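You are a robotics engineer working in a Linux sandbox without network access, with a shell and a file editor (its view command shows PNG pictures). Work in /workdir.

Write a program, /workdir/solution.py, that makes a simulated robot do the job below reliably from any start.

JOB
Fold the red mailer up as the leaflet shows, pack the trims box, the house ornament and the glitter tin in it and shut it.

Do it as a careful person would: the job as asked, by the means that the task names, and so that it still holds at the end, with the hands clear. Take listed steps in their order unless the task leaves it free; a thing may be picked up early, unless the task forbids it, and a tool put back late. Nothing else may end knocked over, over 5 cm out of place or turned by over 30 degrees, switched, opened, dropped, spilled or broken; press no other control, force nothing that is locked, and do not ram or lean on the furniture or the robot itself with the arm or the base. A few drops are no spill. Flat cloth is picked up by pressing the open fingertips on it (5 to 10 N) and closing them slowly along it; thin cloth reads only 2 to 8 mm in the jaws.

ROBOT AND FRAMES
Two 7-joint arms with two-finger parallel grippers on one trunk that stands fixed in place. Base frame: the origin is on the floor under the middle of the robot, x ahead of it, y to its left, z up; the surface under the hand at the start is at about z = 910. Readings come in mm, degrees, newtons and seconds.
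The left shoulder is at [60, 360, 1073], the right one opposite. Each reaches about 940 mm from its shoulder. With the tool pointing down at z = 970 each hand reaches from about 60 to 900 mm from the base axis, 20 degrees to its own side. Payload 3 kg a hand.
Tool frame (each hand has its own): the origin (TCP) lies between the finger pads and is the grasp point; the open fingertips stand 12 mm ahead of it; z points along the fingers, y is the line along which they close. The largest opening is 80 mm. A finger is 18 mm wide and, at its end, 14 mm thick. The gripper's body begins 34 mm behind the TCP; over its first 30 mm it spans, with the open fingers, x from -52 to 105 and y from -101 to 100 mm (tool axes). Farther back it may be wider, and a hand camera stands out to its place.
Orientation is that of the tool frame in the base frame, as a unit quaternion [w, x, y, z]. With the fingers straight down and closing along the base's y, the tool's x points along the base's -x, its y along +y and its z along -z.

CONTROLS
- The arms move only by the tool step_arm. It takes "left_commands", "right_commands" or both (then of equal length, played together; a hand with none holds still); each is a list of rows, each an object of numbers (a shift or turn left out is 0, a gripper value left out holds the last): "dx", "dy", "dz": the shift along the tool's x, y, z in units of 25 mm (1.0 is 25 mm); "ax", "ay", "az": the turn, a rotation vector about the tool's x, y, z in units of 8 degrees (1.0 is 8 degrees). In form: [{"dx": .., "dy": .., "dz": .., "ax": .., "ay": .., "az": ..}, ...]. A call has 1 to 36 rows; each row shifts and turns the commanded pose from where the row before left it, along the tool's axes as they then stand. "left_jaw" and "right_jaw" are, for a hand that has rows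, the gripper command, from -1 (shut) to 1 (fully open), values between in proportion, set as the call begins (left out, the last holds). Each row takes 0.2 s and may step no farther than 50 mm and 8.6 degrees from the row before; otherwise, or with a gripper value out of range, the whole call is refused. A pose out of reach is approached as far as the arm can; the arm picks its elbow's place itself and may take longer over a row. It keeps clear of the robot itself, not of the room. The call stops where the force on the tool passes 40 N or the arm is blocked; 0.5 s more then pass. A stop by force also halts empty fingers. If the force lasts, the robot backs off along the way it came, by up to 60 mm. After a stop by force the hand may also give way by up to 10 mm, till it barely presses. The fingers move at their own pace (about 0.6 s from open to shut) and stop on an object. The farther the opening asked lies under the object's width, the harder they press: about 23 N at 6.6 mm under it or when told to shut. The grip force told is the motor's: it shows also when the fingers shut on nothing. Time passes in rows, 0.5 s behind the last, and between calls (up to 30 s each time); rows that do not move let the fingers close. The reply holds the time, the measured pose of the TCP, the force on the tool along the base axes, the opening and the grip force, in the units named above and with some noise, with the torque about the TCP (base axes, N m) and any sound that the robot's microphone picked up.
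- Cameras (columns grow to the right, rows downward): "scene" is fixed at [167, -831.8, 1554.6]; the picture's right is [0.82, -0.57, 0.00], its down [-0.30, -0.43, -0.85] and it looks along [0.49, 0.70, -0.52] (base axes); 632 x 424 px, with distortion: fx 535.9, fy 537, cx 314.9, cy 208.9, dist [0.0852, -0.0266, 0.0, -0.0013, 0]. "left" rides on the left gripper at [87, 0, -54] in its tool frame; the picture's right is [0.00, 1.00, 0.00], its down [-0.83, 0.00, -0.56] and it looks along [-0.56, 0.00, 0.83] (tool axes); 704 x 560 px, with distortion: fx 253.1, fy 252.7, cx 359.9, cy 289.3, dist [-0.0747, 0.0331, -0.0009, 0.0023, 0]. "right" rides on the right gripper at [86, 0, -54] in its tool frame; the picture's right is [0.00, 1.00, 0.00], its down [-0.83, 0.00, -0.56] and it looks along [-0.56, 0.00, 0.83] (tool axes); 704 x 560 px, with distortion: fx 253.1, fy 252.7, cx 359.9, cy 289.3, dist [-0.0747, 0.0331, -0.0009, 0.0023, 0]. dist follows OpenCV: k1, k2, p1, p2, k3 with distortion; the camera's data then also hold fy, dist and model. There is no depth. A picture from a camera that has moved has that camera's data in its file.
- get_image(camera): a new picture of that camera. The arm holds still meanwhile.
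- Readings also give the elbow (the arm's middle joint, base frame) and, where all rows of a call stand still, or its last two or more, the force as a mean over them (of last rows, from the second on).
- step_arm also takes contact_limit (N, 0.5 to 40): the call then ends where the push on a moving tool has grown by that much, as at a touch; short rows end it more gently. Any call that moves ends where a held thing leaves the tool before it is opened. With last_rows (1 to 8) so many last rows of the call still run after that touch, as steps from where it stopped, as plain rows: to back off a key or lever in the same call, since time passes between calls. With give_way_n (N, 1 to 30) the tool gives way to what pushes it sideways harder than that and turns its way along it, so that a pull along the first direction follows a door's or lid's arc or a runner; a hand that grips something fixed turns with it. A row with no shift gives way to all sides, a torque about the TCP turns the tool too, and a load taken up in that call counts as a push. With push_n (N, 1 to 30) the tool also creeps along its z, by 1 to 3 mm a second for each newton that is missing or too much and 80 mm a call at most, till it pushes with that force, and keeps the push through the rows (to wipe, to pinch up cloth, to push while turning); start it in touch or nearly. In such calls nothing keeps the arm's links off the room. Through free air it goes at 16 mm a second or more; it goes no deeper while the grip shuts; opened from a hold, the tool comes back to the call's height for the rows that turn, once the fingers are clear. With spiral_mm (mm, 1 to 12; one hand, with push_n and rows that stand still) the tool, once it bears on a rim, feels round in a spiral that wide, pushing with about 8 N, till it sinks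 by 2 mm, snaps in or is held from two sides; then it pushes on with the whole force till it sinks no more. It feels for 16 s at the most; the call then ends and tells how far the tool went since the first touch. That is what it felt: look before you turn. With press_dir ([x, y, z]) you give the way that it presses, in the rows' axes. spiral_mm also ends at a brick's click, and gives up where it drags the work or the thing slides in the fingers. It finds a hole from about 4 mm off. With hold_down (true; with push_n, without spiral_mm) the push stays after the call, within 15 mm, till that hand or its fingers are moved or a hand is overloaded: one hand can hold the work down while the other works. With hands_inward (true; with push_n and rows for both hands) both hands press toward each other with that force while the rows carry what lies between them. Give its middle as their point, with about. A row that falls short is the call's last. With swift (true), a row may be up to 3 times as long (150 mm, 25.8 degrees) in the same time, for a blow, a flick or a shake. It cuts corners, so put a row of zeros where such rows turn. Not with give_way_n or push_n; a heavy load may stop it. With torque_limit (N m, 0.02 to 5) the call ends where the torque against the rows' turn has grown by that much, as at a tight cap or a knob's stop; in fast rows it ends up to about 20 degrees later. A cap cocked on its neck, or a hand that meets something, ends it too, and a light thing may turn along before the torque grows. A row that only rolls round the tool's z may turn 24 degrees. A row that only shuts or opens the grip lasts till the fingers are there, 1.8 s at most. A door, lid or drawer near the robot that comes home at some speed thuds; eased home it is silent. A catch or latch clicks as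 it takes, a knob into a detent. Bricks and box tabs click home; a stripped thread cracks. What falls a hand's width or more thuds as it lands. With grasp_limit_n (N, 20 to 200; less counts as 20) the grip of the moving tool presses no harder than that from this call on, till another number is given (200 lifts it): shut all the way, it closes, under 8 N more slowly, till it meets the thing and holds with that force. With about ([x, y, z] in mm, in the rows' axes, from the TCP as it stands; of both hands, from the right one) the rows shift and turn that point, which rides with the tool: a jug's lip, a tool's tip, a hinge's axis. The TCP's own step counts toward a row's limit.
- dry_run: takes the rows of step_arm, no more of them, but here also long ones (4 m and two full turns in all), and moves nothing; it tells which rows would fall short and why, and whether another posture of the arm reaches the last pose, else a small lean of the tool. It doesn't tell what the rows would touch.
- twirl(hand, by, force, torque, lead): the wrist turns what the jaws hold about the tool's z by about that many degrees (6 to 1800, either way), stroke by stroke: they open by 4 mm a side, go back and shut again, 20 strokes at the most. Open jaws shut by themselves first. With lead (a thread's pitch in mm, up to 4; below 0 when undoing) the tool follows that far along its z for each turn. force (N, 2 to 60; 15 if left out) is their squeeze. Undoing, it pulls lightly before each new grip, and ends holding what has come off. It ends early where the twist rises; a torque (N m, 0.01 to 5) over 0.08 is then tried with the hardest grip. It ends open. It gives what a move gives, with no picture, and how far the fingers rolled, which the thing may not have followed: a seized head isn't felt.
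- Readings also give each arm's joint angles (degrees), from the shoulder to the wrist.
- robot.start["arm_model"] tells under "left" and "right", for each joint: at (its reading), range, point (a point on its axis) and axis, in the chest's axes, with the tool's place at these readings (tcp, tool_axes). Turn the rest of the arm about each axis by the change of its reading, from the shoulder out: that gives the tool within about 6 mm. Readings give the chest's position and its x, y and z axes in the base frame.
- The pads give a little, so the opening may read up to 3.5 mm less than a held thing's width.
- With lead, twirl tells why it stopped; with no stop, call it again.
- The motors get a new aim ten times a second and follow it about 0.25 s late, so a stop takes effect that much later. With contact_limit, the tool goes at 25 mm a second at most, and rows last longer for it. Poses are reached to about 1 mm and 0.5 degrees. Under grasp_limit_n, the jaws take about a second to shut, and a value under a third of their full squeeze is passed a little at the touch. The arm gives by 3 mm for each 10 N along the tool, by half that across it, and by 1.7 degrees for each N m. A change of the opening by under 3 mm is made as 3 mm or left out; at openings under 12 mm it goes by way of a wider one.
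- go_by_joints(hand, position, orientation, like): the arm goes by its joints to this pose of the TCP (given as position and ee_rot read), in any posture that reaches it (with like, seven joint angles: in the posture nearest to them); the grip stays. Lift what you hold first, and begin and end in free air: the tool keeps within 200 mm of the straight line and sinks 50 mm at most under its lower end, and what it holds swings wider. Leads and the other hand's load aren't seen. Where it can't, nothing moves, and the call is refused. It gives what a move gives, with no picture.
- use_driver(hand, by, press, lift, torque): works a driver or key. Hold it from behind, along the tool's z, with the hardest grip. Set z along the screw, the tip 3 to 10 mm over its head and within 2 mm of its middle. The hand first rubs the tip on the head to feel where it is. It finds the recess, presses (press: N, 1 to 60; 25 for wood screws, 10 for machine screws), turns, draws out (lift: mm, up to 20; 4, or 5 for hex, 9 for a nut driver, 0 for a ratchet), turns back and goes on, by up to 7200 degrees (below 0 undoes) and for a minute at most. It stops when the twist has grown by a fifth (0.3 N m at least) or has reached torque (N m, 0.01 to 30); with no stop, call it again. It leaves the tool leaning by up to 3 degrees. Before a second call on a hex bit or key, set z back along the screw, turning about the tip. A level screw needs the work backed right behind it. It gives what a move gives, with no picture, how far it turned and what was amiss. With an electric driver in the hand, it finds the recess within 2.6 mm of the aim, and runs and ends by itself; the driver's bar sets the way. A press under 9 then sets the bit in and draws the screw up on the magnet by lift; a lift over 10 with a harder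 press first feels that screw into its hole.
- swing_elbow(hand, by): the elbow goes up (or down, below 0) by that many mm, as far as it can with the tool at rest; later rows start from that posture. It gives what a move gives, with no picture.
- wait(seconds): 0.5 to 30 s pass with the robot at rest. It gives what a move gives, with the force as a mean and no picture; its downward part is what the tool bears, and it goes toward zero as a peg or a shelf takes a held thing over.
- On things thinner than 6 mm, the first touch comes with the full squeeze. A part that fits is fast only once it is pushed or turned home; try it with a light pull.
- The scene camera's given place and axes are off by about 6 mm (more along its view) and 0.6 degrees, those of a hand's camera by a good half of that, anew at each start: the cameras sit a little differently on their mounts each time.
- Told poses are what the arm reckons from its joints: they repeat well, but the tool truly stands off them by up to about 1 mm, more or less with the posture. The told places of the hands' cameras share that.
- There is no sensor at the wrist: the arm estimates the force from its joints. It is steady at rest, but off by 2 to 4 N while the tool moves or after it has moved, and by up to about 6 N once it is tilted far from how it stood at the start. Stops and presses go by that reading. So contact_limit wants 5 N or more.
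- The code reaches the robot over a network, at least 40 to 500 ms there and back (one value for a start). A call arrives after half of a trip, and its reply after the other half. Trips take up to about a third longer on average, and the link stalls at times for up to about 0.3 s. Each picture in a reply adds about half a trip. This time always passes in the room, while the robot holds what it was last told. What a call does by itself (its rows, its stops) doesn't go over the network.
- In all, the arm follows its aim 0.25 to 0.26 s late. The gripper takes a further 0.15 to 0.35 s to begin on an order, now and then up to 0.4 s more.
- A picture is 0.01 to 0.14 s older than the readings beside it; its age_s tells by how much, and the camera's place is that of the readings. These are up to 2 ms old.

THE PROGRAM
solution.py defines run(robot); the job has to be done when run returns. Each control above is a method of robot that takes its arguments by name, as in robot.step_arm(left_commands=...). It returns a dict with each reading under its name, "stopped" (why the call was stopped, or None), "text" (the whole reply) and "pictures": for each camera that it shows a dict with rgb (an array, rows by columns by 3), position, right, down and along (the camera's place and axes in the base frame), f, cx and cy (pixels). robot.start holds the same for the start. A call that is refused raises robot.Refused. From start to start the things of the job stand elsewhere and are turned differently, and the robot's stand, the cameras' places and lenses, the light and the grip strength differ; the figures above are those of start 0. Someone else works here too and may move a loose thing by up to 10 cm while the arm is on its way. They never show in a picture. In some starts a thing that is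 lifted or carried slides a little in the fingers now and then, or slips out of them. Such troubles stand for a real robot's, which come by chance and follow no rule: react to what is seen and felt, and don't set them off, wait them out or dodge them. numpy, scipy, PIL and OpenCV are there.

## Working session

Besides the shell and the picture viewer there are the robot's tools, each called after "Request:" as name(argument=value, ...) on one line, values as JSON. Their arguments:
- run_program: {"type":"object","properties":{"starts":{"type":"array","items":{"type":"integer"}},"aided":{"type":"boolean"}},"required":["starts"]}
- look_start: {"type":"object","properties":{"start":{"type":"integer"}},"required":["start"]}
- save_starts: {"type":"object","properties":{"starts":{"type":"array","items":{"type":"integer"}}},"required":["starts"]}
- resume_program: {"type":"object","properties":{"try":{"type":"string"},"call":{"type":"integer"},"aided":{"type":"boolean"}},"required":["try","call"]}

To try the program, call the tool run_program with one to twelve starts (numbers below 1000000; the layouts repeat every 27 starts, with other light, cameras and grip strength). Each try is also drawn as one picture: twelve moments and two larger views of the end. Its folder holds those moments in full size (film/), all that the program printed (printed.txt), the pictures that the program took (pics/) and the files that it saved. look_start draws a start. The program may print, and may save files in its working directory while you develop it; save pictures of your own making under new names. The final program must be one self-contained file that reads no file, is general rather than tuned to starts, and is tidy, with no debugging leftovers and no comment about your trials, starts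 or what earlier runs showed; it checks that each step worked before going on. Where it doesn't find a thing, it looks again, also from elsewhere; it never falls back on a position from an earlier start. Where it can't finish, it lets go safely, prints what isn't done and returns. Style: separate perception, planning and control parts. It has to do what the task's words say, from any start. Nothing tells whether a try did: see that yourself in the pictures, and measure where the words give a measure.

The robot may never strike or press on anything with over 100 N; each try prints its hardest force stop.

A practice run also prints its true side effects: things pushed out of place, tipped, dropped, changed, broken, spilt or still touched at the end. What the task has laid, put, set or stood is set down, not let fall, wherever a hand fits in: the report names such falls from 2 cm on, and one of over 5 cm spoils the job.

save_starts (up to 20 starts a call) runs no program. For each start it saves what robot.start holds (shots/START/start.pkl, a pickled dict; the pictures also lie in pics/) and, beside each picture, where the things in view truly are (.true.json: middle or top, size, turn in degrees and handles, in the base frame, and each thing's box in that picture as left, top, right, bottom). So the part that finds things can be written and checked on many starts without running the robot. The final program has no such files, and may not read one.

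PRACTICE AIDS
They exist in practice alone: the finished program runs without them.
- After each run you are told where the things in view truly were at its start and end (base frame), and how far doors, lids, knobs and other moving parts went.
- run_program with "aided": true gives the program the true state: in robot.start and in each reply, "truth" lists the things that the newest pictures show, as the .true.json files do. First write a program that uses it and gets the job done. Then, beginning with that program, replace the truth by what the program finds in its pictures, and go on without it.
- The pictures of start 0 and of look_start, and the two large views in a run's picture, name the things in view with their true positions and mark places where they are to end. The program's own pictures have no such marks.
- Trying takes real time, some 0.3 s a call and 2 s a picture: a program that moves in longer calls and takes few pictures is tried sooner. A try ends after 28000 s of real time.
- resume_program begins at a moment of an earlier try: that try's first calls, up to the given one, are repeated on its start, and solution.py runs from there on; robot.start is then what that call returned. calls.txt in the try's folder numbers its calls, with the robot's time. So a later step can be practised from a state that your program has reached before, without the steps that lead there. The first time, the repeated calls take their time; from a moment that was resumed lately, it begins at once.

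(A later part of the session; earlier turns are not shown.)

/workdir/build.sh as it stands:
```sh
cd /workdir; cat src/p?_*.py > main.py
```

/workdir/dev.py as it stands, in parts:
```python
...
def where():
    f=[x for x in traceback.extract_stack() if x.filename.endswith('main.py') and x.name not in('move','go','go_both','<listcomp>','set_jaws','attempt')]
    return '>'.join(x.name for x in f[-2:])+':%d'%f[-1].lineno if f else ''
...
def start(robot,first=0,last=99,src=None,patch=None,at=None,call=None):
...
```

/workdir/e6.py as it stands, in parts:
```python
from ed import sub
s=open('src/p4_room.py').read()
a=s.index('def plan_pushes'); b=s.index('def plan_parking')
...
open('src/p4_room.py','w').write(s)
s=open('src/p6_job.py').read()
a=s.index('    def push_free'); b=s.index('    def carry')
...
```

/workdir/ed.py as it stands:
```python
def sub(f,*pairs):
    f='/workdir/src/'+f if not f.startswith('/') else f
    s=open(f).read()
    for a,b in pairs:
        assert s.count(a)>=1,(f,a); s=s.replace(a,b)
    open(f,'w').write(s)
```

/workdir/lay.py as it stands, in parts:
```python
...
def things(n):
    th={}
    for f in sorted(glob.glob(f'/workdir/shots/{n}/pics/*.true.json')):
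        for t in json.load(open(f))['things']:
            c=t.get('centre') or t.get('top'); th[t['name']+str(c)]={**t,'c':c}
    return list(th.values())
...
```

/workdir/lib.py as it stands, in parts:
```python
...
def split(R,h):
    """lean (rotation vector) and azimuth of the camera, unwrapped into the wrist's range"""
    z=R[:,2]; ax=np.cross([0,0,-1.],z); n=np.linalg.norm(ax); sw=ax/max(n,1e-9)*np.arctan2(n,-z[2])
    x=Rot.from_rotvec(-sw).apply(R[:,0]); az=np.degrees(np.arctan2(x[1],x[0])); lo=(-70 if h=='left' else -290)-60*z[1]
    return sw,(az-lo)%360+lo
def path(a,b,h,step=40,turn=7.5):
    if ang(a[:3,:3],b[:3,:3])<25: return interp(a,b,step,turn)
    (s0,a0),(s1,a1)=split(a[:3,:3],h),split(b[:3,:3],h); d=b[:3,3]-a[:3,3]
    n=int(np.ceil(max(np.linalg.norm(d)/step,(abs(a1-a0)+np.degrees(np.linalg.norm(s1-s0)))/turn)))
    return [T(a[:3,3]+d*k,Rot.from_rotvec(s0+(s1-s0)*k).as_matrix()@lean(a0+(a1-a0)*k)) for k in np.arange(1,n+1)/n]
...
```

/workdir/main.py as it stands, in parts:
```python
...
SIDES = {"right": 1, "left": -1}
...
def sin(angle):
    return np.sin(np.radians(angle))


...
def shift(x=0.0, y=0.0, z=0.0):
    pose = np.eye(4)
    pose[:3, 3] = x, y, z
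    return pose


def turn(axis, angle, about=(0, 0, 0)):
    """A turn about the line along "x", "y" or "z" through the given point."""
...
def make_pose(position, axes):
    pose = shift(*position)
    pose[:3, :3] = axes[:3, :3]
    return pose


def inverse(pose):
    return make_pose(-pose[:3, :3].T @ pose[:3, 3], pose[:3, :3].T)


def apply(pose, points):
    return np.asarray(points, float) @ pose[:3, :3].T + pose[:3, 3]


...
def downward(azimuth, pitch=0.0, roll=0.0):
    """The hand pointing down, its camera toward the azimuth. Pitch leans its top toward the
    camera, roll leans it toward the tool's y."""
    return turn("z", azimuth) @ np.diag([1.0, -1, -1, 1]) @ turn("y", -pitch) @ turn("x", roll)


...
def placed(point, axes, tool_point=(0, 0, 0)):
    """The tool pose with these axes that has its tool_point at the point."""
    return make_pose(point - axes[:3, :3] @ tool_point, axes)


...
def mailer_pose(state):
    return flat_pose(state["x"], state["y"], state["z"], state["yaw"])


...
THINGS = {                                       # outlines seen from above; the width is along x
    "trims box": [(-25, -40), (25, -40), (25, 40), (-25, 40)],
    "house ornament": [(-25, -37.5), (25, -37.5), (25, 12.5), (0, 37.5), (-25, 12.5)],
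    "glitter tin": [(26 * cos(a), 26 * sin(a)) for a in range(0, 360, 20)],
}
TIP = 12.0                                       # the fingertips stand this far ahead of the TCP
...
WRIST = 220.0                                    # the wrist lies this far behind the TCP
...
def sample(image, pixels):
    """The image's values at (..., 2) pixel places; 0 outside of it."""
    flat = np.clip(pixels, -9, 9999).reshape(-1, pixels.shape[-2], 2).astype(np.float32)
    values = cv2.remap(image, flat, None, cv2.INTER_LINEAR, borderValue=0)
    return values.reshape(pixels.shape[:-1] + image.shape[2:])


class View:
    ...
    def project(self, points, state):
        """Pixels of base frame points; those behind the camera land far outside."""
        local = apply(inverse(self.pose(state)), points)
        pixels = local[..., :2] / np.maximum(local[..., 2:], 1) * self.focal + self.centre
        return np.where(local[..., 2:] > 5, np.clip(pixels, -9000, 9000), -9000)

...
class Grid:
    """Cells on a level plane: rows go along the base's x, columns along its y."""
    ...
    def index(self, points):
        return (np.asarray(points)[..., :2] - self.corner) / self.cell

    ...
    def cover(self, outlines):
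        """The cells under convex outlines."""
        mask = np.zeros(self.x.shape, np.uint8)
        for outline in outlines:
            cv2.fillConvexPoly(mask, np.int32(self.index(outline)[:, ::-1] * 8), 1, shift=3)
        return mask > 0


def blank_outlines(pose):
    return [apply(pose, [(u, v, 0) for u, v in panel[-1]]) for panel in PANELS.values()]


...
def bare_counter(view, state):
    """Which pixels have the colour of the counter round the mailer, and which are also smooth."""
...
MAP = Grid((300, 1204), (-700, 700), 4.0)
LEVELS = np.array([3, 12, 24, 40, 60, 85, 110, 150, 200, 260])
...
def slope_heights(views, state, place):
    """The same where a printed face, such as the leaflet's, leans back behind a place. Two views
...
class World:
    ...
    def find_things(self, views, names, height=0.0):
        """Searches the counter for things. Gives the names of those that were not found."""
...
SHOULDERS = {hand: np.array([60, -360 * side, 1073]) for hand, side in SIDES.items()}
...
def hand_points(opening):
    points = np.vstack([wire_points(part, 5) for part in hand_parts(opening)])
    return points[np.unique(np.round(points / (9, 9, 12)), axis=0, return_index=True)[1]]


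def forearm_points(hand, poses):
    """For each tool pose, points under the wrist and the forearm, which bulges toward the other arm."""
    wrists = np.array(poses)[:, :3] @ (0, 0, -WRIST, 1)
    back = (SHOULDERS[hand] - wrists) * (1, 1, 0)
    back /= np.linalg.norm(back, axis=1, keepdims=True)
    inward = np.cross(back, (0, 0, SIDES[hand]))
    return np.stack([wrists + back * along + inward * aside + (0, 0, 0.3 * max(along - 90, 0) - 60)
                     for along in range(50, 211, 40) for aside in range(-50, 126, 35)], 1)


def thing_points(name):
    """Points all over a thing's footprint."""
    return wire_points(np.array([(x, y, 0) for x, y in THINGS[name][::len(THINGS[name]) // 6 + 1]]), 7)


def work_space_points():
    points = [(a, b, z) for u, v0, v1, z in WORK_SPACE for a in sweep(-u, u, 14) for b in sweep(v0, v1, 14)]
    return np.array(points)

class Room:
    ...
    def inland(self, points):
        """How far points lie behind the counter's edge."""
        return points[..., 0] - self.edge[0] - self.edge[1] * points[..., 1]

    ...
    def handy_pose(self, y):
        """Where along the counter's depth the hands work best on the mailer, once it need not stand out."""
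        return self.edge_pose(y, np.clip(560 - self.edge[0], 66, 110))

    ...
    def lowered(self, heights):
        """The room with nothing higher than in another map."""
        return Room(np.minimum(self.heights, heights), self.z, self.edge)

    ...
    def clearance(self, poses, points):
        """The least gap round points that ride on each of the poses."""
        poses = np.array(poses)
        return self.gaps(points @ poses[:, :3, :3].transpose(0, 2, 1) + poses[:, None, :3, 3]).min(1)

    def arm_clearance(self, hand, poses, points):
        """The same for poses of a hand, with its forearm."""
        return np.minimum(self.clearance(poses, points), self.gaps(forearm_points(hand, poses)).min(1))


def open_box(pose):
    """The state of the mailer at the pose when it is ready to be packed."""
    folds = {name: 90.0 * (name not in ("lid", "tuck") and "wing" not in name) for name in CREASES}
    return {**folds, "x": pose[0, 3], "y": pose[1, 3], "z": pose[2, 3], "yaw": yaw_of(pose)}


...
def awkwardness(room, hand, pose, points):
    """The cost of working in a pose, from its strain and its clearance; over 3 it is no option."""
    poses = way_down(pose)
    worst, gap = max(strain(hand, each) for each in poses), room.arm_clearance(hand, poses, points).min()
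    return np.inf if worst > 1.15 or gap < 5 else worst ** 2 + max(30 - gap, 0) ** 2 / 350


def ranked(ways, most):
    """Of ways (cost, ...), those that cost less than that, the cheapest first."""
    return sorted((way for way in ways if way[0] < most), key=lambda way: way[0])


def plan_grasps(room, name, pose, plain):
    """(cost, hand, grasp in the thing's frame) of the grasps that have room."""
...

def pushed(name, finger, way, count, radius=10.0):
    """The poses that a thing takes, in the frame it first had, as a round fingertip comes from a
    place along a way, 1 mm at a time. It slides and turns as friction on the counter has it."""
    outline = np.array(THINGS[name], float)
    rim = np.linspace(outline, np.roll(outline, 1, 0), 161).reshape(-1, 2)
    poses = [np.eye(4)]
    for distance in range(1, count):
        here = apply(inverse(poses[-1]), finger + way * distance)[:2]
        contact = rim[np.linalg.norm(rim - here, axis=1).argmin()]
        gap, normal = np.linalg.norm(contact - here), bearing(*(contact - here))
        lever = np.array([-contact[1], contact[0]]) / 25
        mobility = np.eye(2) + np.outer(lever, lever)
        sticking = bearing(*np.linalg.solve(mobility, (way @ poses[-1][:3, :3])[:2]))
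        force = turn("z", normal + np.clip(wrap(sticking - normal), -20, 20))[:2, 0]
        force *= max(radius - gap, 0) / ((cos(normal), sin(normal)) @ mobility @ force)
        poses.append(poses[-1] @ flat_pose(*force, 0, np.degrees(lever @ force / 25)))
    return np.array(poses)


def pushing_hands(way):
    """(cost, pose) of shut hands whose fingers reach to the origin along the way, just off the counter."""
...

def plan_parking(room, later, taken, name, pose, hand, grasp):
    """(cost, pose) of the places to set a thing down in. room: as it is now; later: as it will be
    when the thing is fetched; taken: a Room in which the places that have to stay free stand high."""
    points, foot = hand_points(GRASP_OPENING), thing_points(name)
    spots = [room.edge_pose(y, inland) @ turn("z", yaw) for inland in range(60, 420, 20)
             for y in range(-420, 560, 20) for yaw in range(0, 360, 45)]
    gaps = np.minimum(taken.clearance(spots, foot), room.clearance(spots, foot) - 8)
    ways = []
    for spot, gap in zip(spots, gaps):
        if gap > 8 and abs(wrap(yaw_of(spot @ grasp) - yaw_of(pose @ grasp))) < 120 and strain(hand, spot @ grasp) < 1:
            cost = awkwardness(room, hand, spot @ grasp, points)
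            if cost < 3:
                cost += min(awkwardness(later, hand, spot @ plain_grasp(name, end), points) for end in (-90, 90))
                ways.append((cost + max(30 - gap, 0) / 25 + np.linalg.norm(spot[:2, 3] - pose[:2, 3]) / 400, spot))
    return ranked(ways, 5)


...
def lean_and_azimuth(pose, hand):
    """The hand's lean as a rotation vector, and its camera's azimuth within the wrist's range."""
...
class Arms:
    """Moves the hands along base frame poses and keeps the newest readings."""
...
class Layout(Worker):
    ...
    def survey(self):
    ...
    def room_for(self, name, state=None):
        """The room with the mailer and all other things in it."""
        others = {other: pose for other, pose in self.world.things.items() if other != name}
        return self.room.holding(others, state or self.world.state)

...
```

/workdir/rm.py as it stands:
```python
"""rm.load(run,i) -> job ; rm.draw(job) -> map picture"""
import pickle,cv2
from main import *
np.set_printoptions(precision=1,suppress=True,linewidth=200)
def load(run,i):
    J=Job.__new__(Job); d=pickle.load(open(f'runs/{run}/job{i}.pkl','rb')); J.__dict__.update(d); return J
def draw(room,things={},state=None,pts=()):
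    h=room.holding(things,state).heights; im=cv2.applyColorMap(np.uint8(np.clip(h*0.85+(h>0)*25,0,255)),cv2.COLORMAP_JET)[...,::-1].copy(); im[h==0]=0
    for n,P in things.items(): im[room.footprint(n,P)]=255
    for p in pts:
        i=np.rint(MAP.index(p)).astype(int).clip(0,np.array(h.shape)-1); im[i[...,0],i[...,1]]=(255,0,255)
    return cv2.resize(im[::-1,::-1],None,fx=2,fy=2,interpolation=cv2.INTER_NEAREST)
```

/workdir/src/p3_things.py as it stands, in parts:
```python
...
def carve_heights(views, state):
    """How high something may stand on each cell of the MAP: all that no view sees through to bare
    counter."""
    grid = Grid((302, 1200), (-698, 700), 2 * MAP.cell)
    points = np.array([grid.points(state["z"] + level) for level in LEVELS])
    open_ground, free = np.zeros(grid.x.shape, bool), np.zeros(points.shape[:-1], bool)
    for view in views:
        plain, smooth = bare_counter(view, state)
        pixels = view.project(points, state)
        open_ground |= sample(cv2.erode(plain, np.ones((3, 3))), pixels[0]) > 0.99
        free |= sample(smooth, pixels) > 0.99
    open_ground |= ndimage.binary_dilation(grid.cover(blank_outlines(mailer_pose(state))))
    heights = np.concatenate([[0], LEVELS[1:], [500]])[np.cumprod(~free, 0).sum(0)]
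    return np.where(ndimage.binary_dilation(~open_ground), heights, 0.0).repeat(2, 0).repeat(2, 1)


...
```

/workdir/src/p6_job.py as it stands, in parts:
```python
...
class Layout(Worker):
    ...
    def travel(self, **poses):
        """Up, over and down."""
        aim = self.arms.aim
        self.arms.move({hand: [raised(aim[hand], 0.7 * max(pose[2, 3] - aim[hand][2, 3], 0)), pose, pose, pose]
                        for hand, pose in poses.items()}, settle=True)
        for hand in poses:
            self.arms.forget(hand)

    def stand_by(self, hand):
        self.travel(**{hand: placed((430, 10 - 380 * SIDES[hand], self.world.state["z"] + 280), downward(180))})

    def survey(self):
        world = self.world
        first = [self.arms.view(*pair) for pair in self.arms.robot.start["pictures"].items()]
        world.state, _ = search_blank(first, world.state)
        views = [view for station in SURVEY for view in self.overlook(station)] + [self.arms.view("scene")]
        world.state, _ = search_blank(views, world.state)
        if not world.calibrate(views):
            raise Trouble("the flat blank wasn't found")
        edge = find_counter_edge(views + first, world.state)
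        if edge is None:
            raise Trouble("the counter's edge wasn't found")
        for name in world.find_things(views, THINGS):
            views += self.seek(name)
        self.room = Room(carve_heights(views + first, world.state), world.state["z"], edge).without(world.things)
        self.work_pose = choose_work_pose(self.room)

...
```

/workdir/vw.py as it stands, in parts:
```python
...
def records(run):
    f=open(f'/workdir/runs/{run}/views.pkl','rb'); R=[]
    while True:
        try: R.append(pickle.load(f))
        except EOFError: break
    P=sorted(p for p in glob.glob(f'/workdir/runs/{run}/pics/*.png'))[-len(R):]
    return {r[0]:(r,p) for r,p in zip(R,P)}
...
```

```bash
cd /workdir && python - <<'E'
import ed
s=open('src/p4_room.py').read()
a=s.index('def forearm_points'); b=s.index('def thing_points')
s=s[:a]+'''def forearm_points(hand, poses):
    """For each tool pose, points under the forearm, with the elbow swung either way. The forearm
    meets the wrist beside the tool's axis, and it bulges along the axis of that joint."""
    def unit(vectors):
        return vectors / np.linalg.norm(vectors, axis=1, keepdims=True)

    poses, points = np.array(poses), []
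    wrists, fingers = poses[:, :3] @ (0, 0, -WRIST, 1), poses[:, :3, 2]
    for swing in (-8, 12):
        to_elbow = unit(apply(turn("z", -swing * SIDES[hand]), unit((SHOULDERS[hand] - wrists) * (1, 1, 0))) + (0, 0, 0.6))
        axis = unit(np.cross(fingers, to_elbow))
        joints = wrists + 88 * np.cross(axis, fingers)
        points += [joints + to_elbow * along + axis * aside * SIDES[hand] - (0, 0, 50)
                   for along in range(-40, 121, 40) for aside in range(-50, 126, 35)]
    return np.stack(points, 1)


'''+s[b:]
open('src/p4_room.py','w').write(s)
E
bash build.sh; cat kin.py | head -30; python - <<'E'
from main import *
np.set_printoptions(precision=0,suppress=True,linewidth=200)
P=placed((700,-150,930),downward(180)); F=forearm_points('right',[P])[0]; print(F.min(0),F.max(0))
P=placed((700,350,930),downward(180)); F=forearm_points('left',[P])[0]; print(F.min(0),F.max(0))
import pickle,vw
R=vw.records('105_start3'); rd=R[398][0][3]
P=make_pose(rd['right_position'],Rotation.from_quat(np.roll(rd['right_ee_rot'],-1)).as_matrix()); print(lean_and_azimuth(P,'right'),rd['right_elbow'])
P[:3,3]=(798,-109,962); F=forearm_points('right',[P])[0]; print(apply(P,(0,0,-220)),F[F[:,1]>-70])
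E
```

```text
from main import *
from geo import ARM
np.set_printoptions(precision=0,suppress=True,linewidth=220)
def swivel(A,q):
    C,P,Ax=A.fk(q); S,W=P[0],P[5]; n=(W-S)/np.linalg.norm(W-S); up=np.array([0,0,1.])-n[2]*n; up/=np.linalg.norm(up)
    out=np.cross(n,up)*(1 if A.h=='right' else -1); e=np.cross(Ax[3],n); e*=np.sign(e@(P[3]-S)); return bearing(e@up,e@out)
def ik(A,M,q,psi,it=40):
    q=q.copy()
    for k in range(it):
        C,P,Ax=A.fk(q); s=swivel(A,q)
        e=np.r_[(M[:3,3]-C[:3,3])/300,Rotation.from_matrix(M[:3,:3]@C[:3,:3].T).as_rotvec(),np.radians(wrap(psi-s))]; n=np.linalg.norm(e)
        if n<2e-3: return q,True
        J=np.r_[np.cross(Ax,C[:3,3]-P).T/300,Ax.T,[[wrap(swivel(A,q+.1*np.eye(7)[i])-s)/.1 if i<4 else 0 for i in range(7)]]]
        q=q+np.degrees(J.T@np.linalg.solve(J@J.T+3e-4*np.eye(7),e*min(1,.3/n)))
    return q,False
def follow(h,poses,psi):
    A=ARM[h]; q=np.array([0,10,10,110,0,60,-45.]); q,_=ik(A,A.fk(q)[0],q,psi); C=A.fk(q)[0]; worst=(999,None)
    for P in between(C,poses[0],h,60,15): q,ok=ik(A,P,q,psi)
    for P in poses:
        q,ok=ik(A,P,q,psi); m=A.margin(q) if ok else -99
        if m<worst[0]: worst=(m,q)
    return worst
def jn(A,q): return int(np.argmin(np.minimum(q-A.rng[:,0],A.rng[:,1]-q)))+1
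if __name__=='__main__':
  for x,y in ((500,65),(500,200),(550,150),(600,65),(650,200)):
    M=flat_pose(x,y,910,-90); s=shift(y=-30)@front_lift(0,5)
    P=[M@p for p in [raised(s,100),raised(s,50),s]+[front_lift(a) for a in range(0,160,10)]]
    print(x,y,*['%d:%d(j%d)'%(psi,*(lambda m,q:(m,jn(ARM['right'],q)))(*follow('right',P,psi))) for psi in (-60,-30,0,20,40,60,80,100)])
[ 474. -279. 1079.] [ 674.  -31. 1162.]
[ 492.  191. 1079.] [ 671.  429. 1162.]
(array([  9., -34.,   0.]), np.float64(-154.38079379195506)) [250.1, -236.0, 1308.1]
[ 674. -142. 1141.] [[ 632.  -43. 1035.]
 [ 631.   -9. 1040.]
 [ 598.  -48. 1055.]
 [ 597.  -13. 1061.]
 [ 564.  -52. 1076.]
 [ 563.  -18. 1081.]
 [ 530.  -57. 1097.]
 [ 529.  -22. 1102.]
 [ 496.  -61. 1117.]
 [ 495.  -27. 1123.]]
```

```bash
cd /workdir && python - <<'E'
s=open('src/p4_room.py').read()
a=s.index('def pushed'); b=s.index('def plan_parking')
s=s[:a]+'''def pushing_hands():
    """(cost, pose) of shut hands whose fingers reach along x to the origin, just off the counter."""
    points = hand_points(0)
    for azimuth, lean, lean_to in itertools.product(range(0, 360, 90), (0, 15, 30, 42), range(0, 360, 90)):
        pose = turn("z", lean_to) @ turn("y", lean) @ downward(azimuth - lean_to) @ shift(z=-TIP)
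        fingers = apply(pose, points[points[:, 2] > -5])
        pose = shift(-fingers[:, 0].max(), 0, 4 - fingers[:, 2].min()) @ pose
        if (lean or not lean_to) and apply(pose, points[points[:, 2] < -30])[:, 2].min() > 3 + 19 * (lean_to == 0):
            yield lean / 100 + 0.2 * abs(sin(azimuth)), pose


def plan_pushes(room, name, pose):
    """(cost, hand, its poses, the thing's last pose) of pushes with the shut fingers, straight or
    round a bend, after which the thing can be taken. It turns till it lies flat against them."""
    hand, points, foot = "right" if pose[1, 3] < 150 else "left", hand_points(0), thing_points(name)
    ways = []
    for face, slant, bend in itertools.product(range(0, 360, 90), (0, -20, 20), (0, 0.3, -0.3, 0.6, -0.6)):
        if bend * slant < 0 or bend and name == "glitter tin":
            continue
        contact = turn("z", face) @ shift(x=apply(turn("z", -face), foot)[:, 0].min())
        step = turn("z", bend * 7) @ shift(x=14) @ turn("z", bend * 7)
        track = np.array([pose @ contact @ turn("z", slant) @ np.linalg.matrix_power(step, k) for k in range(13)])
        passed = [each @ turn("z", -slant * max(1 - k / 4, 0)) @ inverse(contact) for k, each in enumerate(track)]
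        track[0] = track[0] @ shift(x=-8)
        gaps = room.clearance(passed, foot)
        hands = ranked([(cost + awkwardness(room, hand, track[0] @ touch, points), touch)
                        for cost, touch in pushing_hands()], 3.5)
        for count in (3, 5, 7, 10, 13):
            end = passed[count - 1]
            if gaps[:count].min() < min(gaps[0], 8) or gaps[count - 1] < 8 or room.inland(end[:3, 3]) < 70:
                break
            strokes = [(cost, list(track[:count] @ touch)) for cost, touch in hands]
            strokes = ranked([(cost + awkwardness(room, hand, poses[-1], points), poses) for cost, poses in strokes
                              if room.arm_clearance(hand, poses, points).min() >= 5], 6)
            for grasp_cost, *_ in plan_grasps(room, name, end, False)[:1] if strokes else ():
                ways += [(cost + 2 * grasp_cost + count / 10 + abs(bend) + abs(slant) / 50, hand, poses, end)
                         for cost, poses in strokes[:2]]
    return ranked(ways, np.inf)


'''+s[b:]
open('src/p4_room.py','w').write(s)
E
bash build.sh; cat > t23.py <<'E'
import sys,rm,time,glob,re
from main import *
best={}
for d in sorted(glob.glob('runs/*_start*/job2.pkl')):
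    m=re.match(r'runs/(\d+)_start(\d+)',d)
    if int(m[1])>=88: best[int(m[2])%27]=d.split('/')[1]
for k in sorted(best):
    j=rm.load(best[k],2); w=j.world; o=[]
    for n,p in w.things.items():
        c=lambda st,pl:(lambda G:'%.1f'%G[0][0] if G else ' - ')(plan_grasps(j.room_for(n,st),n,p,pl))
        o.append('%s%4d%5d now %s later %s'%(n[0],*p[:2,3],c(None,False),c(open_box(j.room.handy_pose(j.work_pose[1,3])),True)))
    print('%2d y%4d'%(k,j.work_pose[1,3]),' | '.join(o),flush=True)
E
python t23.py
```

```text
 0 y  70 t 667 -225 now 2.1 later  -  | h 688  400 now 0.3 later 0.3 | g 473 -222 now 0.8 later 2.2
 1 y  60 t 826 -231 now 1.9 later  -  | h 812 -134 now 2.1 later  -  | g 602 -237 now 0.0 later 0.0
 2 y 150 t 795  -94 now 1.6 later  -  | h 501 -160 now 0.8 later  -  | g 639 -184 now 0.6 later  - 
 3 y 100 t 799 -122 now  -  later  -  | h 612 -282 now 1.5 later  -  | g 793 -242 now 0.4 later 2.0
 4 y 145 t 796 -122 now 0.3 later 1.6 | h 598 -207 now 0.7 later 0.7 | g 723 -204 now 0.5 later 1.8
 5 y 130 t 737 -178 now 1.0 later  -  | h 538 -219 now 0.9 later 2.0 | g 639 -217 now 1.1 later  - 
 6 y 140 t 715 -182 now 1.0 later 1.3 | h 535 -198 now 0.6 later 1.1 | g 872  -52 now 2.5 later  - 
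 7 y 100 t 677 -218 now 0.5 later 1.3 | h 511 -278 now 1.8 later  -  | g 775 -169 now 0.3 later 0.8
 8 y 155 t 813 -117 now 2.2 later  -  | h 566 -226 now 1.4 later  -  | g 659 -183 now 0.7 later  - 
 9 y 180 t 807  -58 now 0.5 later  -  | h 695 -176 now 0.4 later  -  | g 805 -161 now 0.8 later  - 
10 y 200 t 772 -149 now  -  later  -  | h 575 -141 now 1.5 later  -  | g 678 -132 now 0.7 later  - 
11 y 195 t 755 -106 now 2.3 later  -  | h 544 -158 now 1.0 later  -  | g 656  -80 now 0.1 later 0.1
12 y 180 t 662 -139 now 0.4 later  -  | h 537 -156 now 2.4 later  -  | g 816  -91 now 0.5 later  - 
13 y 155 t 807 -212 now  -  later  -  | h 586 -209 now 0.6 later 1.6 | g 722 -195 now 0.5 later 2.1
14 y  70 t 736 -214 now 0.8 later  -  | h 525 -262 now 1.9 later  -  | g 630 -256 now 0.5 later 0.9
15 y 155 t 851 -222 now  -  later  -  | h 662 -221 now 2.9 later  -  | g 756 -159 now 0.9 later 1.2
16 y  55 t 612 -271 now 0.4 later  -  | h 485 -258 now 0.1 later 0.1 | g 747 -237 now 0.6 later  - 
17 y  95 t 632 -284 now 0.3 later 2.1 | h 512 -224 now 0.1 later 0.1 | g 685 -198 now 0.0 later 0.0
18 y 180 t 751  -63 now 0.3 later  -  | h 502 -107 now 0.3 later 0.8 | g 662 -158 now 0.4 later  - 
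19 y 155 t 747 -200 now 1.9 later  -  | h 574 -211 now 1.4 later 1.4 | g 636 -139 now 0.3 later 0.3
20 y 140 t 738 -167 now 1.6 later  -  | h 515 -160 now 0.1 later 0.1 | g 610 -233 now 1.2 later  - 
21 y 140 t 773 -181 now 1.9 later  -  | h 573 -222 now 1.7 later  -  | g 654 -156 now 0.3 later 0.5
22 y  60 t 715 -298 now 0.4 later 0.4 | h 531 -288 now 1.3 later  -  | g 609 -327 now 0.8 later 1.2
23 y 190 t 764 -145 now 1.2 later  -  | h 697  -59 now 0.7 later 1.8 | g 562 -161 now 0.9 later 2.1
24 y 195 t 813 -153 now 1.5 later  -  | h 578 -154 now 0.6 later 1.0 | g 708 -138 now 0.6 later 0.9
```

```bash
cd /workdir && python - <<'E'
s=open('src/p4_room.py').read()
a=s.index('def forearm_points'); b=s.index('def thing_points')
s=s[:a]+'''def forearm_points(hand, poses):
    """For each tool pose, points under the forearm. It meets the wrist beside the tool's axis, and
    bulges along the axis of that joint toward the other arm."""
    def unit(vectors):
        return vectors / np.linalg.norm(vectors, axis=1, keepdims=True)

    side, poses = SIDES[hand], np.array(poses)
    wrists, fingers = poses[:, :3] @ (0, 0, -WRIST, 1), poses[:, :3, 2]
    to_elbow = unit(apply(turn("z", -4 * side), unit((SHOULDERS[hand] - wrists) * (1, 1, 0))) + (0, 0, 0.6))
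    axes = unit(np.cross(fingers, to_elbow))
    joints = wrists + 88 * np.cross(axes, fingers)
    return np.stack([joints + to_elbow * along + axes * aside * side - (0, 0, 45 - 15 * (aside in (-45, bulge)))
                     for along, bulge in ((-35, 110), (0, 122), (40, 115), (80, 100), (120, 80))
                     for aside in np.linspace(-45, bulge, 6)], 1)


'''+s[b:]
open('src/p4_room.py','w').write(s)
E
bash build.sh; python t23.py; python - <<'E'
import rm; from main import *
j=rm.load('105_start10',2); k=rm.load('105_start27',2)
cv2.imwrite('view/a.png',np.hstack([rm.draw(x.room,x.world.things,open_box(x.room.handy_pose(x.work_pose[1,3]))) for x in (j,k)])[...,::-1])
E
```

```text
 0 y  70 t 667 -225 now 1.5 later  -  | h 688  400 now 0.3 later 0.3 | g 473 -222 now 0.7 later 1.5
 1 y  60 t 826 -231 now 1.9 later  -  | h 812 -134 now 2.1 later 2.4 | g 602 -237 now 0.0 later 0.0
 2 y 150 t 795  -94 now 1.6 later  -  | h 501 -160 now 0.8 later  -  | g 639 -184 now 0.6 later 1.6
 3 y 100 t 799 -122 now  -  later  -  | h 612 -282 now 1.4 later  -  | g 793 -242 now 0.4 later 2.0
 4 y 145 t 796 -122 now 0.3 later 0.9 | h 598 -207 now 0.6 later 0.6 | g 723 -204 now 0.1 later 0.1
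 5 y 130 t 737 -178 now 0.0 later 0.0 | h 538 -219 now 0.6 later 0.6 | g 639 -217 now 0.3 later 1.0
 6 y 140 t 715 -182 now 0.2 later 0.2 | h 535 -198 now 0.3 later 0.3 | g 872  -52 now 2.5 later  - 
 7 y 100 t 677 -218 now 0.0 later 0.0 | h 511 -278 now 1.8 later  -  | g 775 -169 now 0.3 later 0.8
 8 y 155 t 813 -117 now 1.3 later  -  | h 566 -226 now 1.4 later  -  | g 659 -183 now 0.2 later 0.4
 9 y 180 t 807  -58 now 0.5 later  -  | h 695 -176 now 0.2 later 1.0 | g 805 -161 now 0.8 later  - 
10 y 200 t 772 -149 now  -  later  -  | h 575 -141 now 1.5 later  -  | g 678 -132 now 0.1 later 0.1
11 y 195 t 755 -106 now 1.2 later  -  | h 544 -158 now 1.0 later  -  | g 656  -80 now 0.0 later 0.0
12 y 180 t 662 -139 now 0.4 later  -  | h 537 -156 now 2.4 later  -  | g 816  -91 now 0.5 later  - 
13 y 155 t 807 -212 now  -  later  -  | h 586 -209 now 0.6 later 1.6 | g 722 -195 now 0.2 later 0.2
14 y  70 t 736 -214 now 0.1 later 0.1 | h 525 -262 now 1.9 later  -  | g 630 -256 now 0.0 later 0.0
15 y 155 t 851 -222 now 1.8 later  -  | h 662 -221 now 2.2 later  -  | g 756 -159 now 0.3 later 0.3
16 y  55 t 612 -271 now 0.1 later 0.1 | h 485 -258 now 0.1 later 0.1 | g 747 -237 now 0.6 later  - 
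17 y  95 t 632 -284 now 0.3 later 0.8 | h 512 -224 now 0.0 later 0.0 | g 685 -198 now 0.0 later 0.0
18 y 180 t 751  -63 now 0.3 later 0.7 | h 502 -107 now 0.3 later 0.8 | g 662 -158 now 0.4 later 1.4
19 y 155 t 747 -200 now 0.9 later  -  | h 574 -211 now 1.3 later 1.4 | g 636 -139 now 0.0 later 0.0
20 y 140 t 738 -167 now 1.6 later  -  | h 515 -160 now 0.1 later 0.1 | g 610 -233 now 0.5 later 1.5
21 y 140 t 773 -181 now 0.3 later 0.3 | h 573 -222 now 1.7 later  -  | g 654 -156 now 0.0 later 0.0
22 y  60 t 715 -298 now 0.0 later 0.0 | h 531 -288 now 1.3 later  -  | g 609 -327 now 0.5 later 0.7
23 y 190 t 764 -145 now 1.2 later  -  | h 697  -59 now 0.1 later 0.1 | g 562 -161 now 0.5 later 1.1
24 y 195 t 813 -153 now 1.4 later  -  | h 578 -154 now 0.6 later 1.0 | g 708 -138 now 0.0 later 0.0
```

View /workdir/view/a.png

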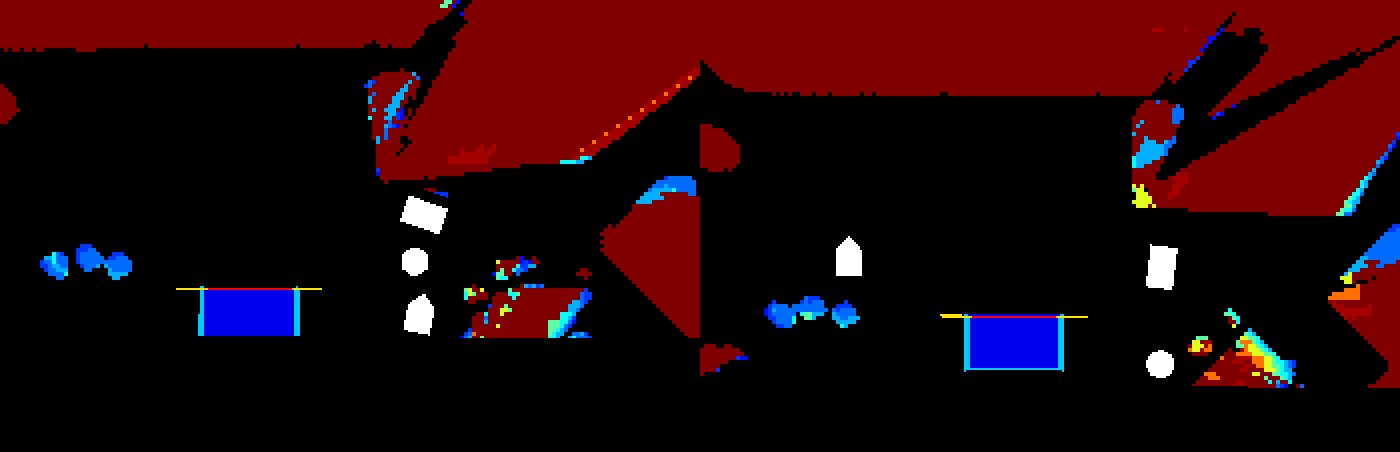

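```bash
cd /workdir && grep -n "^def blank_outlines" -A4 main.py && cat > t24.py <<'E'
import sys,rm,time,glob,re,pickle
from main import *
def views_of(run):
    raw,_=pickle.load(open(f'runs/{run}/survey.pkl','rb')); V=[]
    for c,p,rd in raw:
        class Rb: start=rd
        V.append(Arms(Rb).view(c,p))
    return V
def carve2(views,state):
    grid = Grid((302, 1200), (-698, 700), 2 * MAP.cell)
    points = np.array([grid.points(state["z"] + level) for level in LEVELS]); free=np.zeros(points.shape[:-1],bool)
    open_ground=np.zeros(grid.x.shape,bool)
    for view in views:
        plain, smooth = bare_counter(view, state)
        m=np.zeros(view.red.shape,np.uint8)
        for o in blank_outlines(mailer_pose(state)): cv2.fillConvexPoly(m,view.project(o,state).astype(np.int32),1)
        flat=np.maximum(smooth,cv2.dilate(np.float32(m*(view.red>.5)),np.ones((3,3)))*view.shown)
        pixels = view.project(points, state)
        open_ground |= sample(cv2.erode(plain, np.ones((3, 3))), pixels[0]) > 0.99
        free |= sample(flat, pixels) > 0.99
    open_ground |= ndimage.binary_dilation(grid.cover(blank_outlines(mailer_pose(state))))
    heights = np.concatenate([[0], LEVELS[1:], [500]])[np.cumprod(~free, 0).sum(0)]
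    return np.where(ndimage.binary_dilation(~open_ground), heights, 0.0).repeat(2, 0).repeat(2, 1)
ims=[]
for run in ('105_start10','105_start3','100_start12'):
    j=rm.load(run,1); V=views_of(run); r2=j.room.lowered(carve2(V,j.world.state))
    ims.append(np.vstack([rm.draw(r,j.world.things,j.world.state)[100:,300:] for r in (j.room,r2)]))
cv2.imwrite('view/a.png',np.hstack(ims)[...,::-1])
E
python t24.py
```

```text
484:def blank_outlines(pose):
485-    return [apply(pose, [(u, v, 0) for u, v in panel[-1]]) for panel in PANELS.values()]
486-
487-
488-def search_blank(views, state):
```

View /workdir/view/a.png

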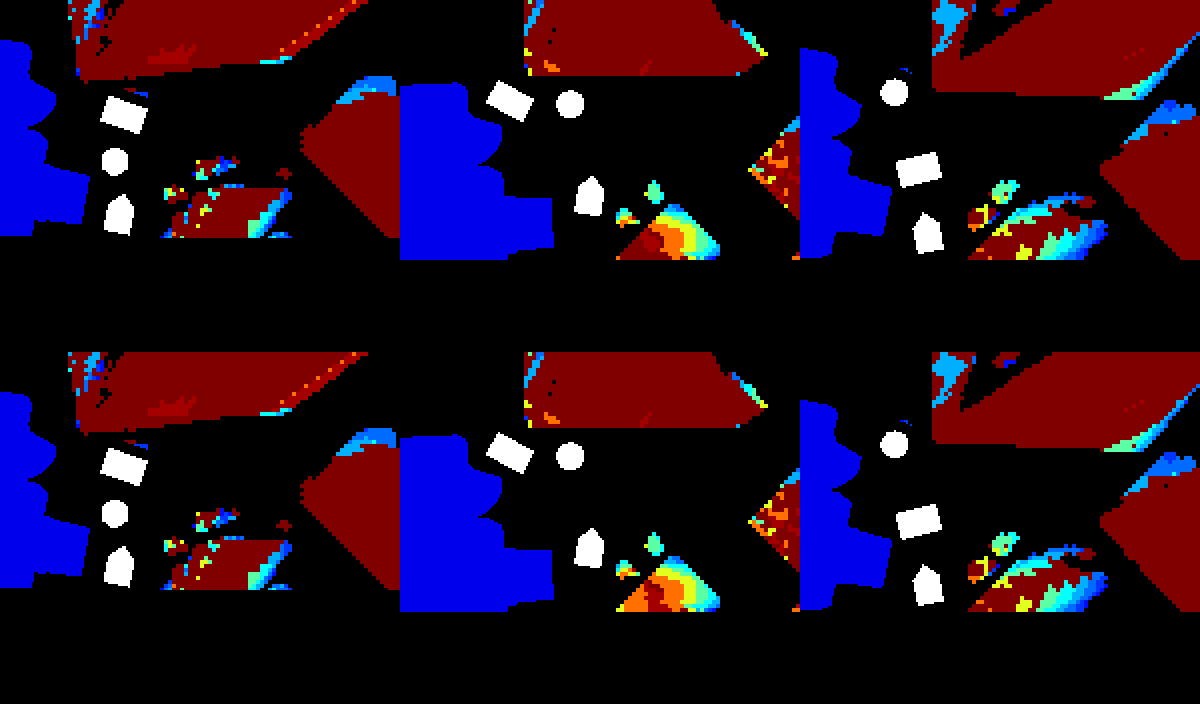

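```bash
cd /workdir && python - <<'E'
import ed
ed.sub('p6_job.py',('''        for name in world.find_things(views, THINGS):
''','''        for aside in (190, 380):
            self.stand_by("right", aside)
            views.append(self.arms.view("right"))
        for name in world.find_things(views, THINGS):
'''),
('''    def stand_by(self, hand):
        self.travel(**{hand: placed((430, 10 - 380 * SIDES[hand], self.world.state["z"] + 280), downward(180))})
''','''    def stand_by(self, hand, aside=380):
        self.travel(**{hand: placed((430, 10 - aside * SIDES[hand], self.world.state["z"] + 290), downward(180))})
'''))
E
bash build.sh; cat > solution.py <<'E'
import sys; sys.path.insert(0,'/workdir')
import dev
def run(robot): dev.start(robot,0,1)
E
```

```text
(no output)
```

Request:
run_program(starts=[10,12], aided=true)

```text
start 10: the program ran to its end; ended at 23 s after 19 calls; force stops 0; side effects: none; picture: runs/106_start10/film.png
truly, at the start (base frame, mm): red mailer middle [644.0, 163.0, 911.0], turned -100.0 degrees; trims box middle [775.0, -152.0, 919.0], turned -19.0 degrees; red mailer inside top [648.0, 162.0, 913.0], turned -100.0 degrees; house ornament middle [576.0, -144.0, 919.0], turned -101.0 degrees; glitter tin middle [680.0, -134.0, 919.0], turned -9.0 degrees; window wall middle [492.0, -290.0, 949.0], turned -135.0 degrees; window wall middle [522.0, -320.0, 949.0], turned -135.0 degrees; red door gable middle [552.0, -350.0, 975.0], turned -135.0 degrees; blue window gable middle [581.0, -380.0, 975.0], turned -135.0 degrees; wall holder middle [537.0, -335.0, 919.0], turned -135.0 degrees; snowy tree middle [615.0, -257.0, 957.0], turned -90.0 degrees; snowy tree middle [668.0, -310.0, 957.0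], turned -90.0 degrees; red mailer left front ear middle [579.0, 295.0, 911.0], turned to -0.0 degrees (shut 90.0, open 0.0); red mailer left outer wall middle [666.0, 294.0, 911.0], turned to -0.0 degrees (shut 90.0, open 0.0); red mailer right inner wall middle [609.0, -41.0, 911.0], turned to 0.0 degrees (shut 90.0, open 0.0); red mailer left wall top middle [673.0, 331.0, 911.0], turned to 0.0 degrees (shut 90.0, open 0.0)
truly, at the end (base frame, mm): red mailer middle [644.0, 163.0, 911.0], turned -100.0 degrees; trims box middle [775.0, -152.0, 919.0], turned -19.0 degrees; red mailer inside top [648.0, 162.0, 913.0], turned -100.0 degrees; house ornament middle [576.0, -144.0, 919.0], turned -101.0 degrees; glitter tin middle [680.0, -134.0, 919.0], turned -9.0 degrees; dishwasher tablet middle [670.0, 460.0, 917.0], turned -66.0 degrees; red mailer left inner wall middle [679.0, 367.0, 911.0], turned to 0.0 degrees (shut 90.0, open 0.0); red mailer left wall top middle [673.0, 331.0, 911.0], turned to 0.0 degrees (shut 90.0, open 0.0); red mailer left outer wall middle [666.0, 294.0, 911.0], turned to -0.0 degrees (shut 90.0, open 0.0); red mailer left front ear middle [579.0, 295.0, 911.0], turned to -0.0 degrees (shut 90.0, open 0.0); dishwasher tablet middle [685.0, 520.0, 917.0], turned -78.0 degrees; red door gable middle [552.0, -350.0, 975.0], turned -135.0 degrees; window wall middle [492.0, -290.0, 949.0], turned -135.0 degrees; window wall middle [522.0, -320.0, 949.0], turned -135.0 degrees; blue window gable middle [581.0, -380.0, 975.0], turned -135.0 degrees; red mailer left back ear middle [749.0, 266.0, 911.0], turned to 0.0 degrees (shut 90.0, open 0.0)
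truly, parts that move: red mailer left front ear turns from 90 (shut) to 0 (open) degrees: -0 at the start, -0 to -0 on the way, -0 at the end; red mailer left outer wall turns from 90 (shut) to 0 (open) degrees: -0 at the start, -0 to -0 on the way, -0 at the end; red mailer right inner wall turns from 90 (shut) to 0 (open) degrees: 0 at the start, 0 to 0 on the way, 0 at the end; red mailer left wall top turns from 90 (shut) to 0 (open) degrees: 0 at the start, 0 to 0 on the way, 0 at the end; red mailer right wall top turns from 90 (shut) to 0 (open) degrees: 0 at the start, 0 to 0 on the way, 0 at the end; red mailer right outer wall turns from 90 (shut) to 0 (open) degrees: -0 at the start, -0 to -0 on the way, -0 at the end; red mailer left inner wall turns from 90 (shut) to 0 (open) degrees: 0 at the start, 0 to 0 on the way, 0 at the end; red mailer right back ear turns from 90 (shut) to 0 (open) degrees: 0 at the start, 0 to 0 on the way, 0 at the end

start 12: the program ran to its end; ended at 23 s after 19 calls; force stops 0; side effects: none; picture: runs/106_start12/film.png
truly, at the start (base frame, mm): red mailer middle [625.0, 159.0, 911.0], turned -101.0 degrees; trims box middle [663.0, -142.0, 919.0], turned 14.0 degrees; red mailer inside top [629.0, 158.0, 913.0], turned -101.0 degrees; house ornament middle [536.0, -158.0, 919.0], turned -80.0 degrees; glitter tin middle [818.0, -93.0, 919.0], turned 151.0 degrees; snowy tree middle [565.0, -257.0, 957.0], turned -90.0 degrees; window wall middle [442.0, -290.0, 949.0], turned -135.0 degrees; window wall middle [472.0, -320.0, 949.0], turned -135.0 degrees; red mailer right inner wall middle [585.0, -44.0, 911.0], turned to 0.0 degrees (shut 90.0, open 0.0); red door gable middle [502.0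, -350.0, 975.0], turned -135.0 degrees; red mailer front wall middle [539.0, 176.0, 911.0], turned to 0.0 degrees (shut 90.0, open 0.0); red mailer left front ear middle [564.0, 292.0, 911.0], turned to -0.0 degrees (shut 90.0, open 0.0); snowy tree middle [618.0, -310.0, 957.0], turned -90.0 degrees; red mailer right wall top middle [592.0, -8.0, 911.0], turned to 0.0 degrees (shut 90.0, open 0.0); blue window gable middle [531.0, -379.0, 975.0], turned -135.0 degrees; wall holder middle [487.0, -335.0, 919.0], turned -135.0 degrees
truly, at the end (base frame, mm): red mailer middle [625.0, 159.0, 911.0], turned -101.0 degrees; trims box middle [663.0, -142.0, 919.0], turned 14.0 degrees; red mailer inside top [629.0, 158.0, 913.0], turned -101.0 degrees; house ornament middle [536.0, -158.0, 919.0], turned -80.0 degrees; glitter tin middle [818.0, -93.0, 919.0], turned 151.0 degrees; red mailer left inner wall middle [666.0, 361.0, 911.0], turned to 0.0 degrees (shut 90.0, open 0.0); dishwasher tablet middle [620.0, 460.0, 917.0], turned -66.0 degrees; red mailer left wall top middle [659.0, 325.0, 911.0], turned to 0.0 degrees (shut 90.0, open 0.0); red door gable middle [502.0, -350.0, 975.0], turned -135.0 degrees; red mailer left outer wall middle [651.0, 289.0, 911.0], turned to -0.0 degrees (shut 90.0, open 0.0); blue window gable middle [531.0, -379.0, 975.0], turned -135.0 degrees; window wall middle [472.0, -320.0, 949.0], turned -135.0 degrees; dishwasher tablet middle [635.0, 520.0, 917.0], turned -78.0 degrees; window wall middle [442.0, -290.0, 949.0], turned -135.0 degrees; red mailer left front ear middle [564.0, 292.0, 911.0], turned to -0.0 degrees (shut 90.0, open 0.0); red mailer left back ear middle [734.0, 258.0, 911.0], turned to 0.0 degrees (shut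 90.0, open 0.0)
truly, parts that move: red mailer right inner wall turns from 90 (shut) to 0 (open) degrees: 0 at the start, 0 to 0 on the way, 0 at the end; red mailer front wall turns from 90 (shut) to 0 (open) degrees: 0 at the start, 0 to 0 on the way, 0 at the end; red mailer left front ear turns from 90 (shut) to 0 (open) degrees: -0 at the start, -0 to -0 on the way, -0 at the end; red mailer right wall top turns from 90 (shut) to 0 (open) degrees: 0 at the start, 0 to 0 on the way, 0 at the end; red mailer left outer wall turns from 90 (shut) to 0 (open) degrees: -0 at the start, -0 to -0 on the way, -0 at the end; red mailer left wall top turns from 90 (shut) to 0 (open) degrees: 0 at the start, 0 to 0 on the way, 0 at the end; red mailer right outer wall turns from 90 (shut) to 0 (open) degrees: -0 at the start, -0 to -0 on the way, -0 at the end; red mailer right back ear turns from 90 (shut) to 0 (open) degrees: 0 at the start, 0 to 0 on the way, 0 at the end
```

```bash
cd /workdir && cat > t24.py <<'E'
import sys,rm,time,glob,re,pickle
from main import *
def views_of(run):
    raw,_=pickle.load(open(f'runs/{run}/survey.pkl','rb')); V=[]
    for c,p,rd in raw:
        class Rb: start=rd
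        V.append(Arms(Rb).view(c,p))
    return V
if __name__=='__main__':
  ims=[]
  for run in sys.argv[1:]:
    j=rm.load(run,1); V=views_of(run); st=j.world.state
    r2=j.room.lowered(slope_heights(V[-2:],st,(j.room.edge[0]+250,-250)))
    b=bare_counter(V[-1],st); pic=cv2.resize(np.uint8(V[-1].rgb*(1-.6*b[1][...,None])+b[1][...,None]*(0,120,0)),(442,352))
    ims.append(np.hstack([rm.draw(r,j.world.things,j.world.state)[100:,300:] for r in (j.room,r2)]+[pic]))
  cv2.imwrite('view/a.png',np.vstack(ims)[...,::-1])
E
python t24.py 106_start10 106_start12
```

```text
(no output)
```

View /workdir/view/a.png

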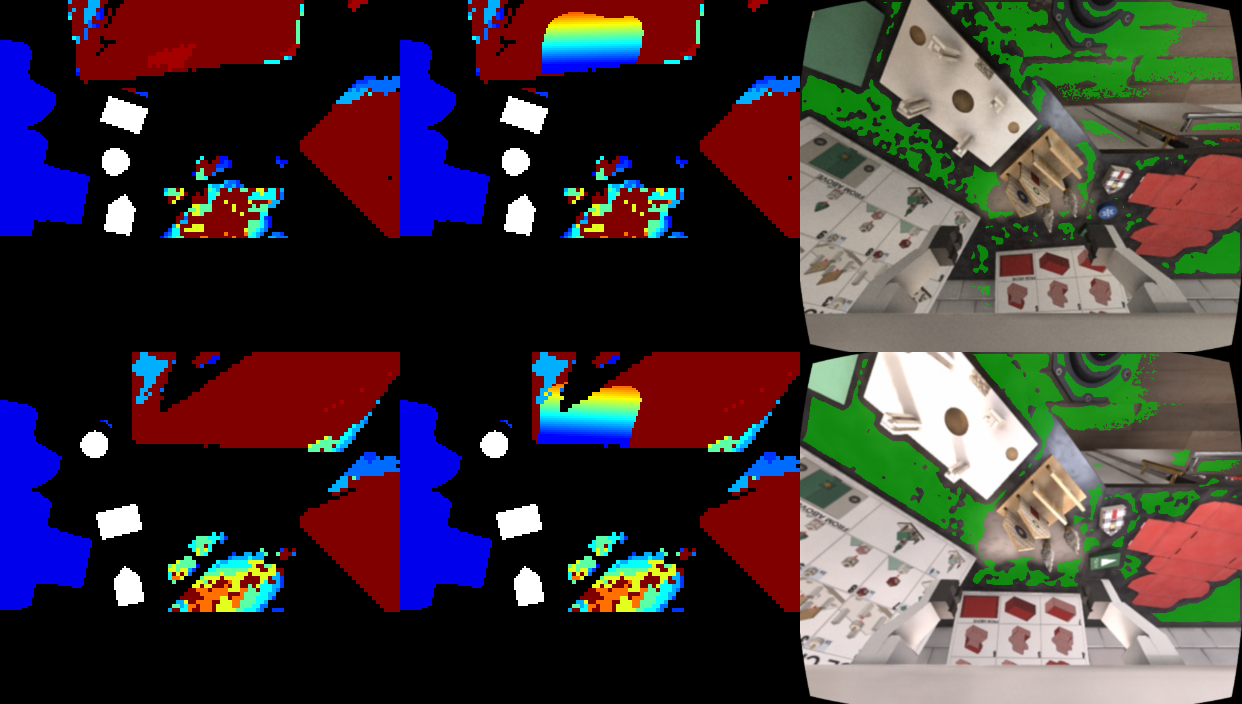

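```bash
cd /workdir && python - <<'E'
import ed
ed.sub('p3_things.py',('''        free |= sample(smooth, pixels) > 0.99
''','''        free |= sample(smooth, pixels) > 0.99
        free[LEVELS > 100] |= sample(cv2.erode(plain, np.ones((7, 7))), pixels[LEVELS > 100]) > 0.99
'''))
E
bash build.sh; python - <<'E'
from t24 import *
ims=[]
for run in ('106_start10','106_start12','105_start27'):
    j=rm.load(run,1); V=views_of(run); st=j.world.state
    r2=j.room.lowered(carve_heights(V,st))
    ims.append(rm.draw(r2,j.world.things,j.world.state)[:,230:]); j.room=r2; o=[]
    for n,p in j.world.things.items():
        c=lambda st,pl:(lambda G:'%.1f'%G[0][0] if G else ' - ')(plan_grasps(j.room_for(n,st),n,p,pl))
        b=open_box(j.room.handy_pose(j.work_pose[1,3]))
        o.append('%s%4d%5d now %s later %s %s'%(n[0],*p[:2,3],c(None,False),c(b,False),c(b,True)))
    print(o)
cv2.imwrite('view/a.png',np.hstack(ims)[...,::-1])
E
```

```text
['t 771 -150 now  -  later  -   - ', 'h 575 -143 now 1.4 later 1.4  - ', 'g 678 -132 now 0.0 later 0.0 0.0']
['t 662 -140 now 0.3 later 0.3 0.3', 'h 536 -157 now 2.0 later 2.0  - ', 'g 816  -91 now 0.5 later 0.5  - ']
['t 667 -225 now 0.1 later 0.1 0.5', 'h 481  -76 now 0.1 later 0.5 1.5', 'g 473 -222 now 0.7 later 0.7 1.1']
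```

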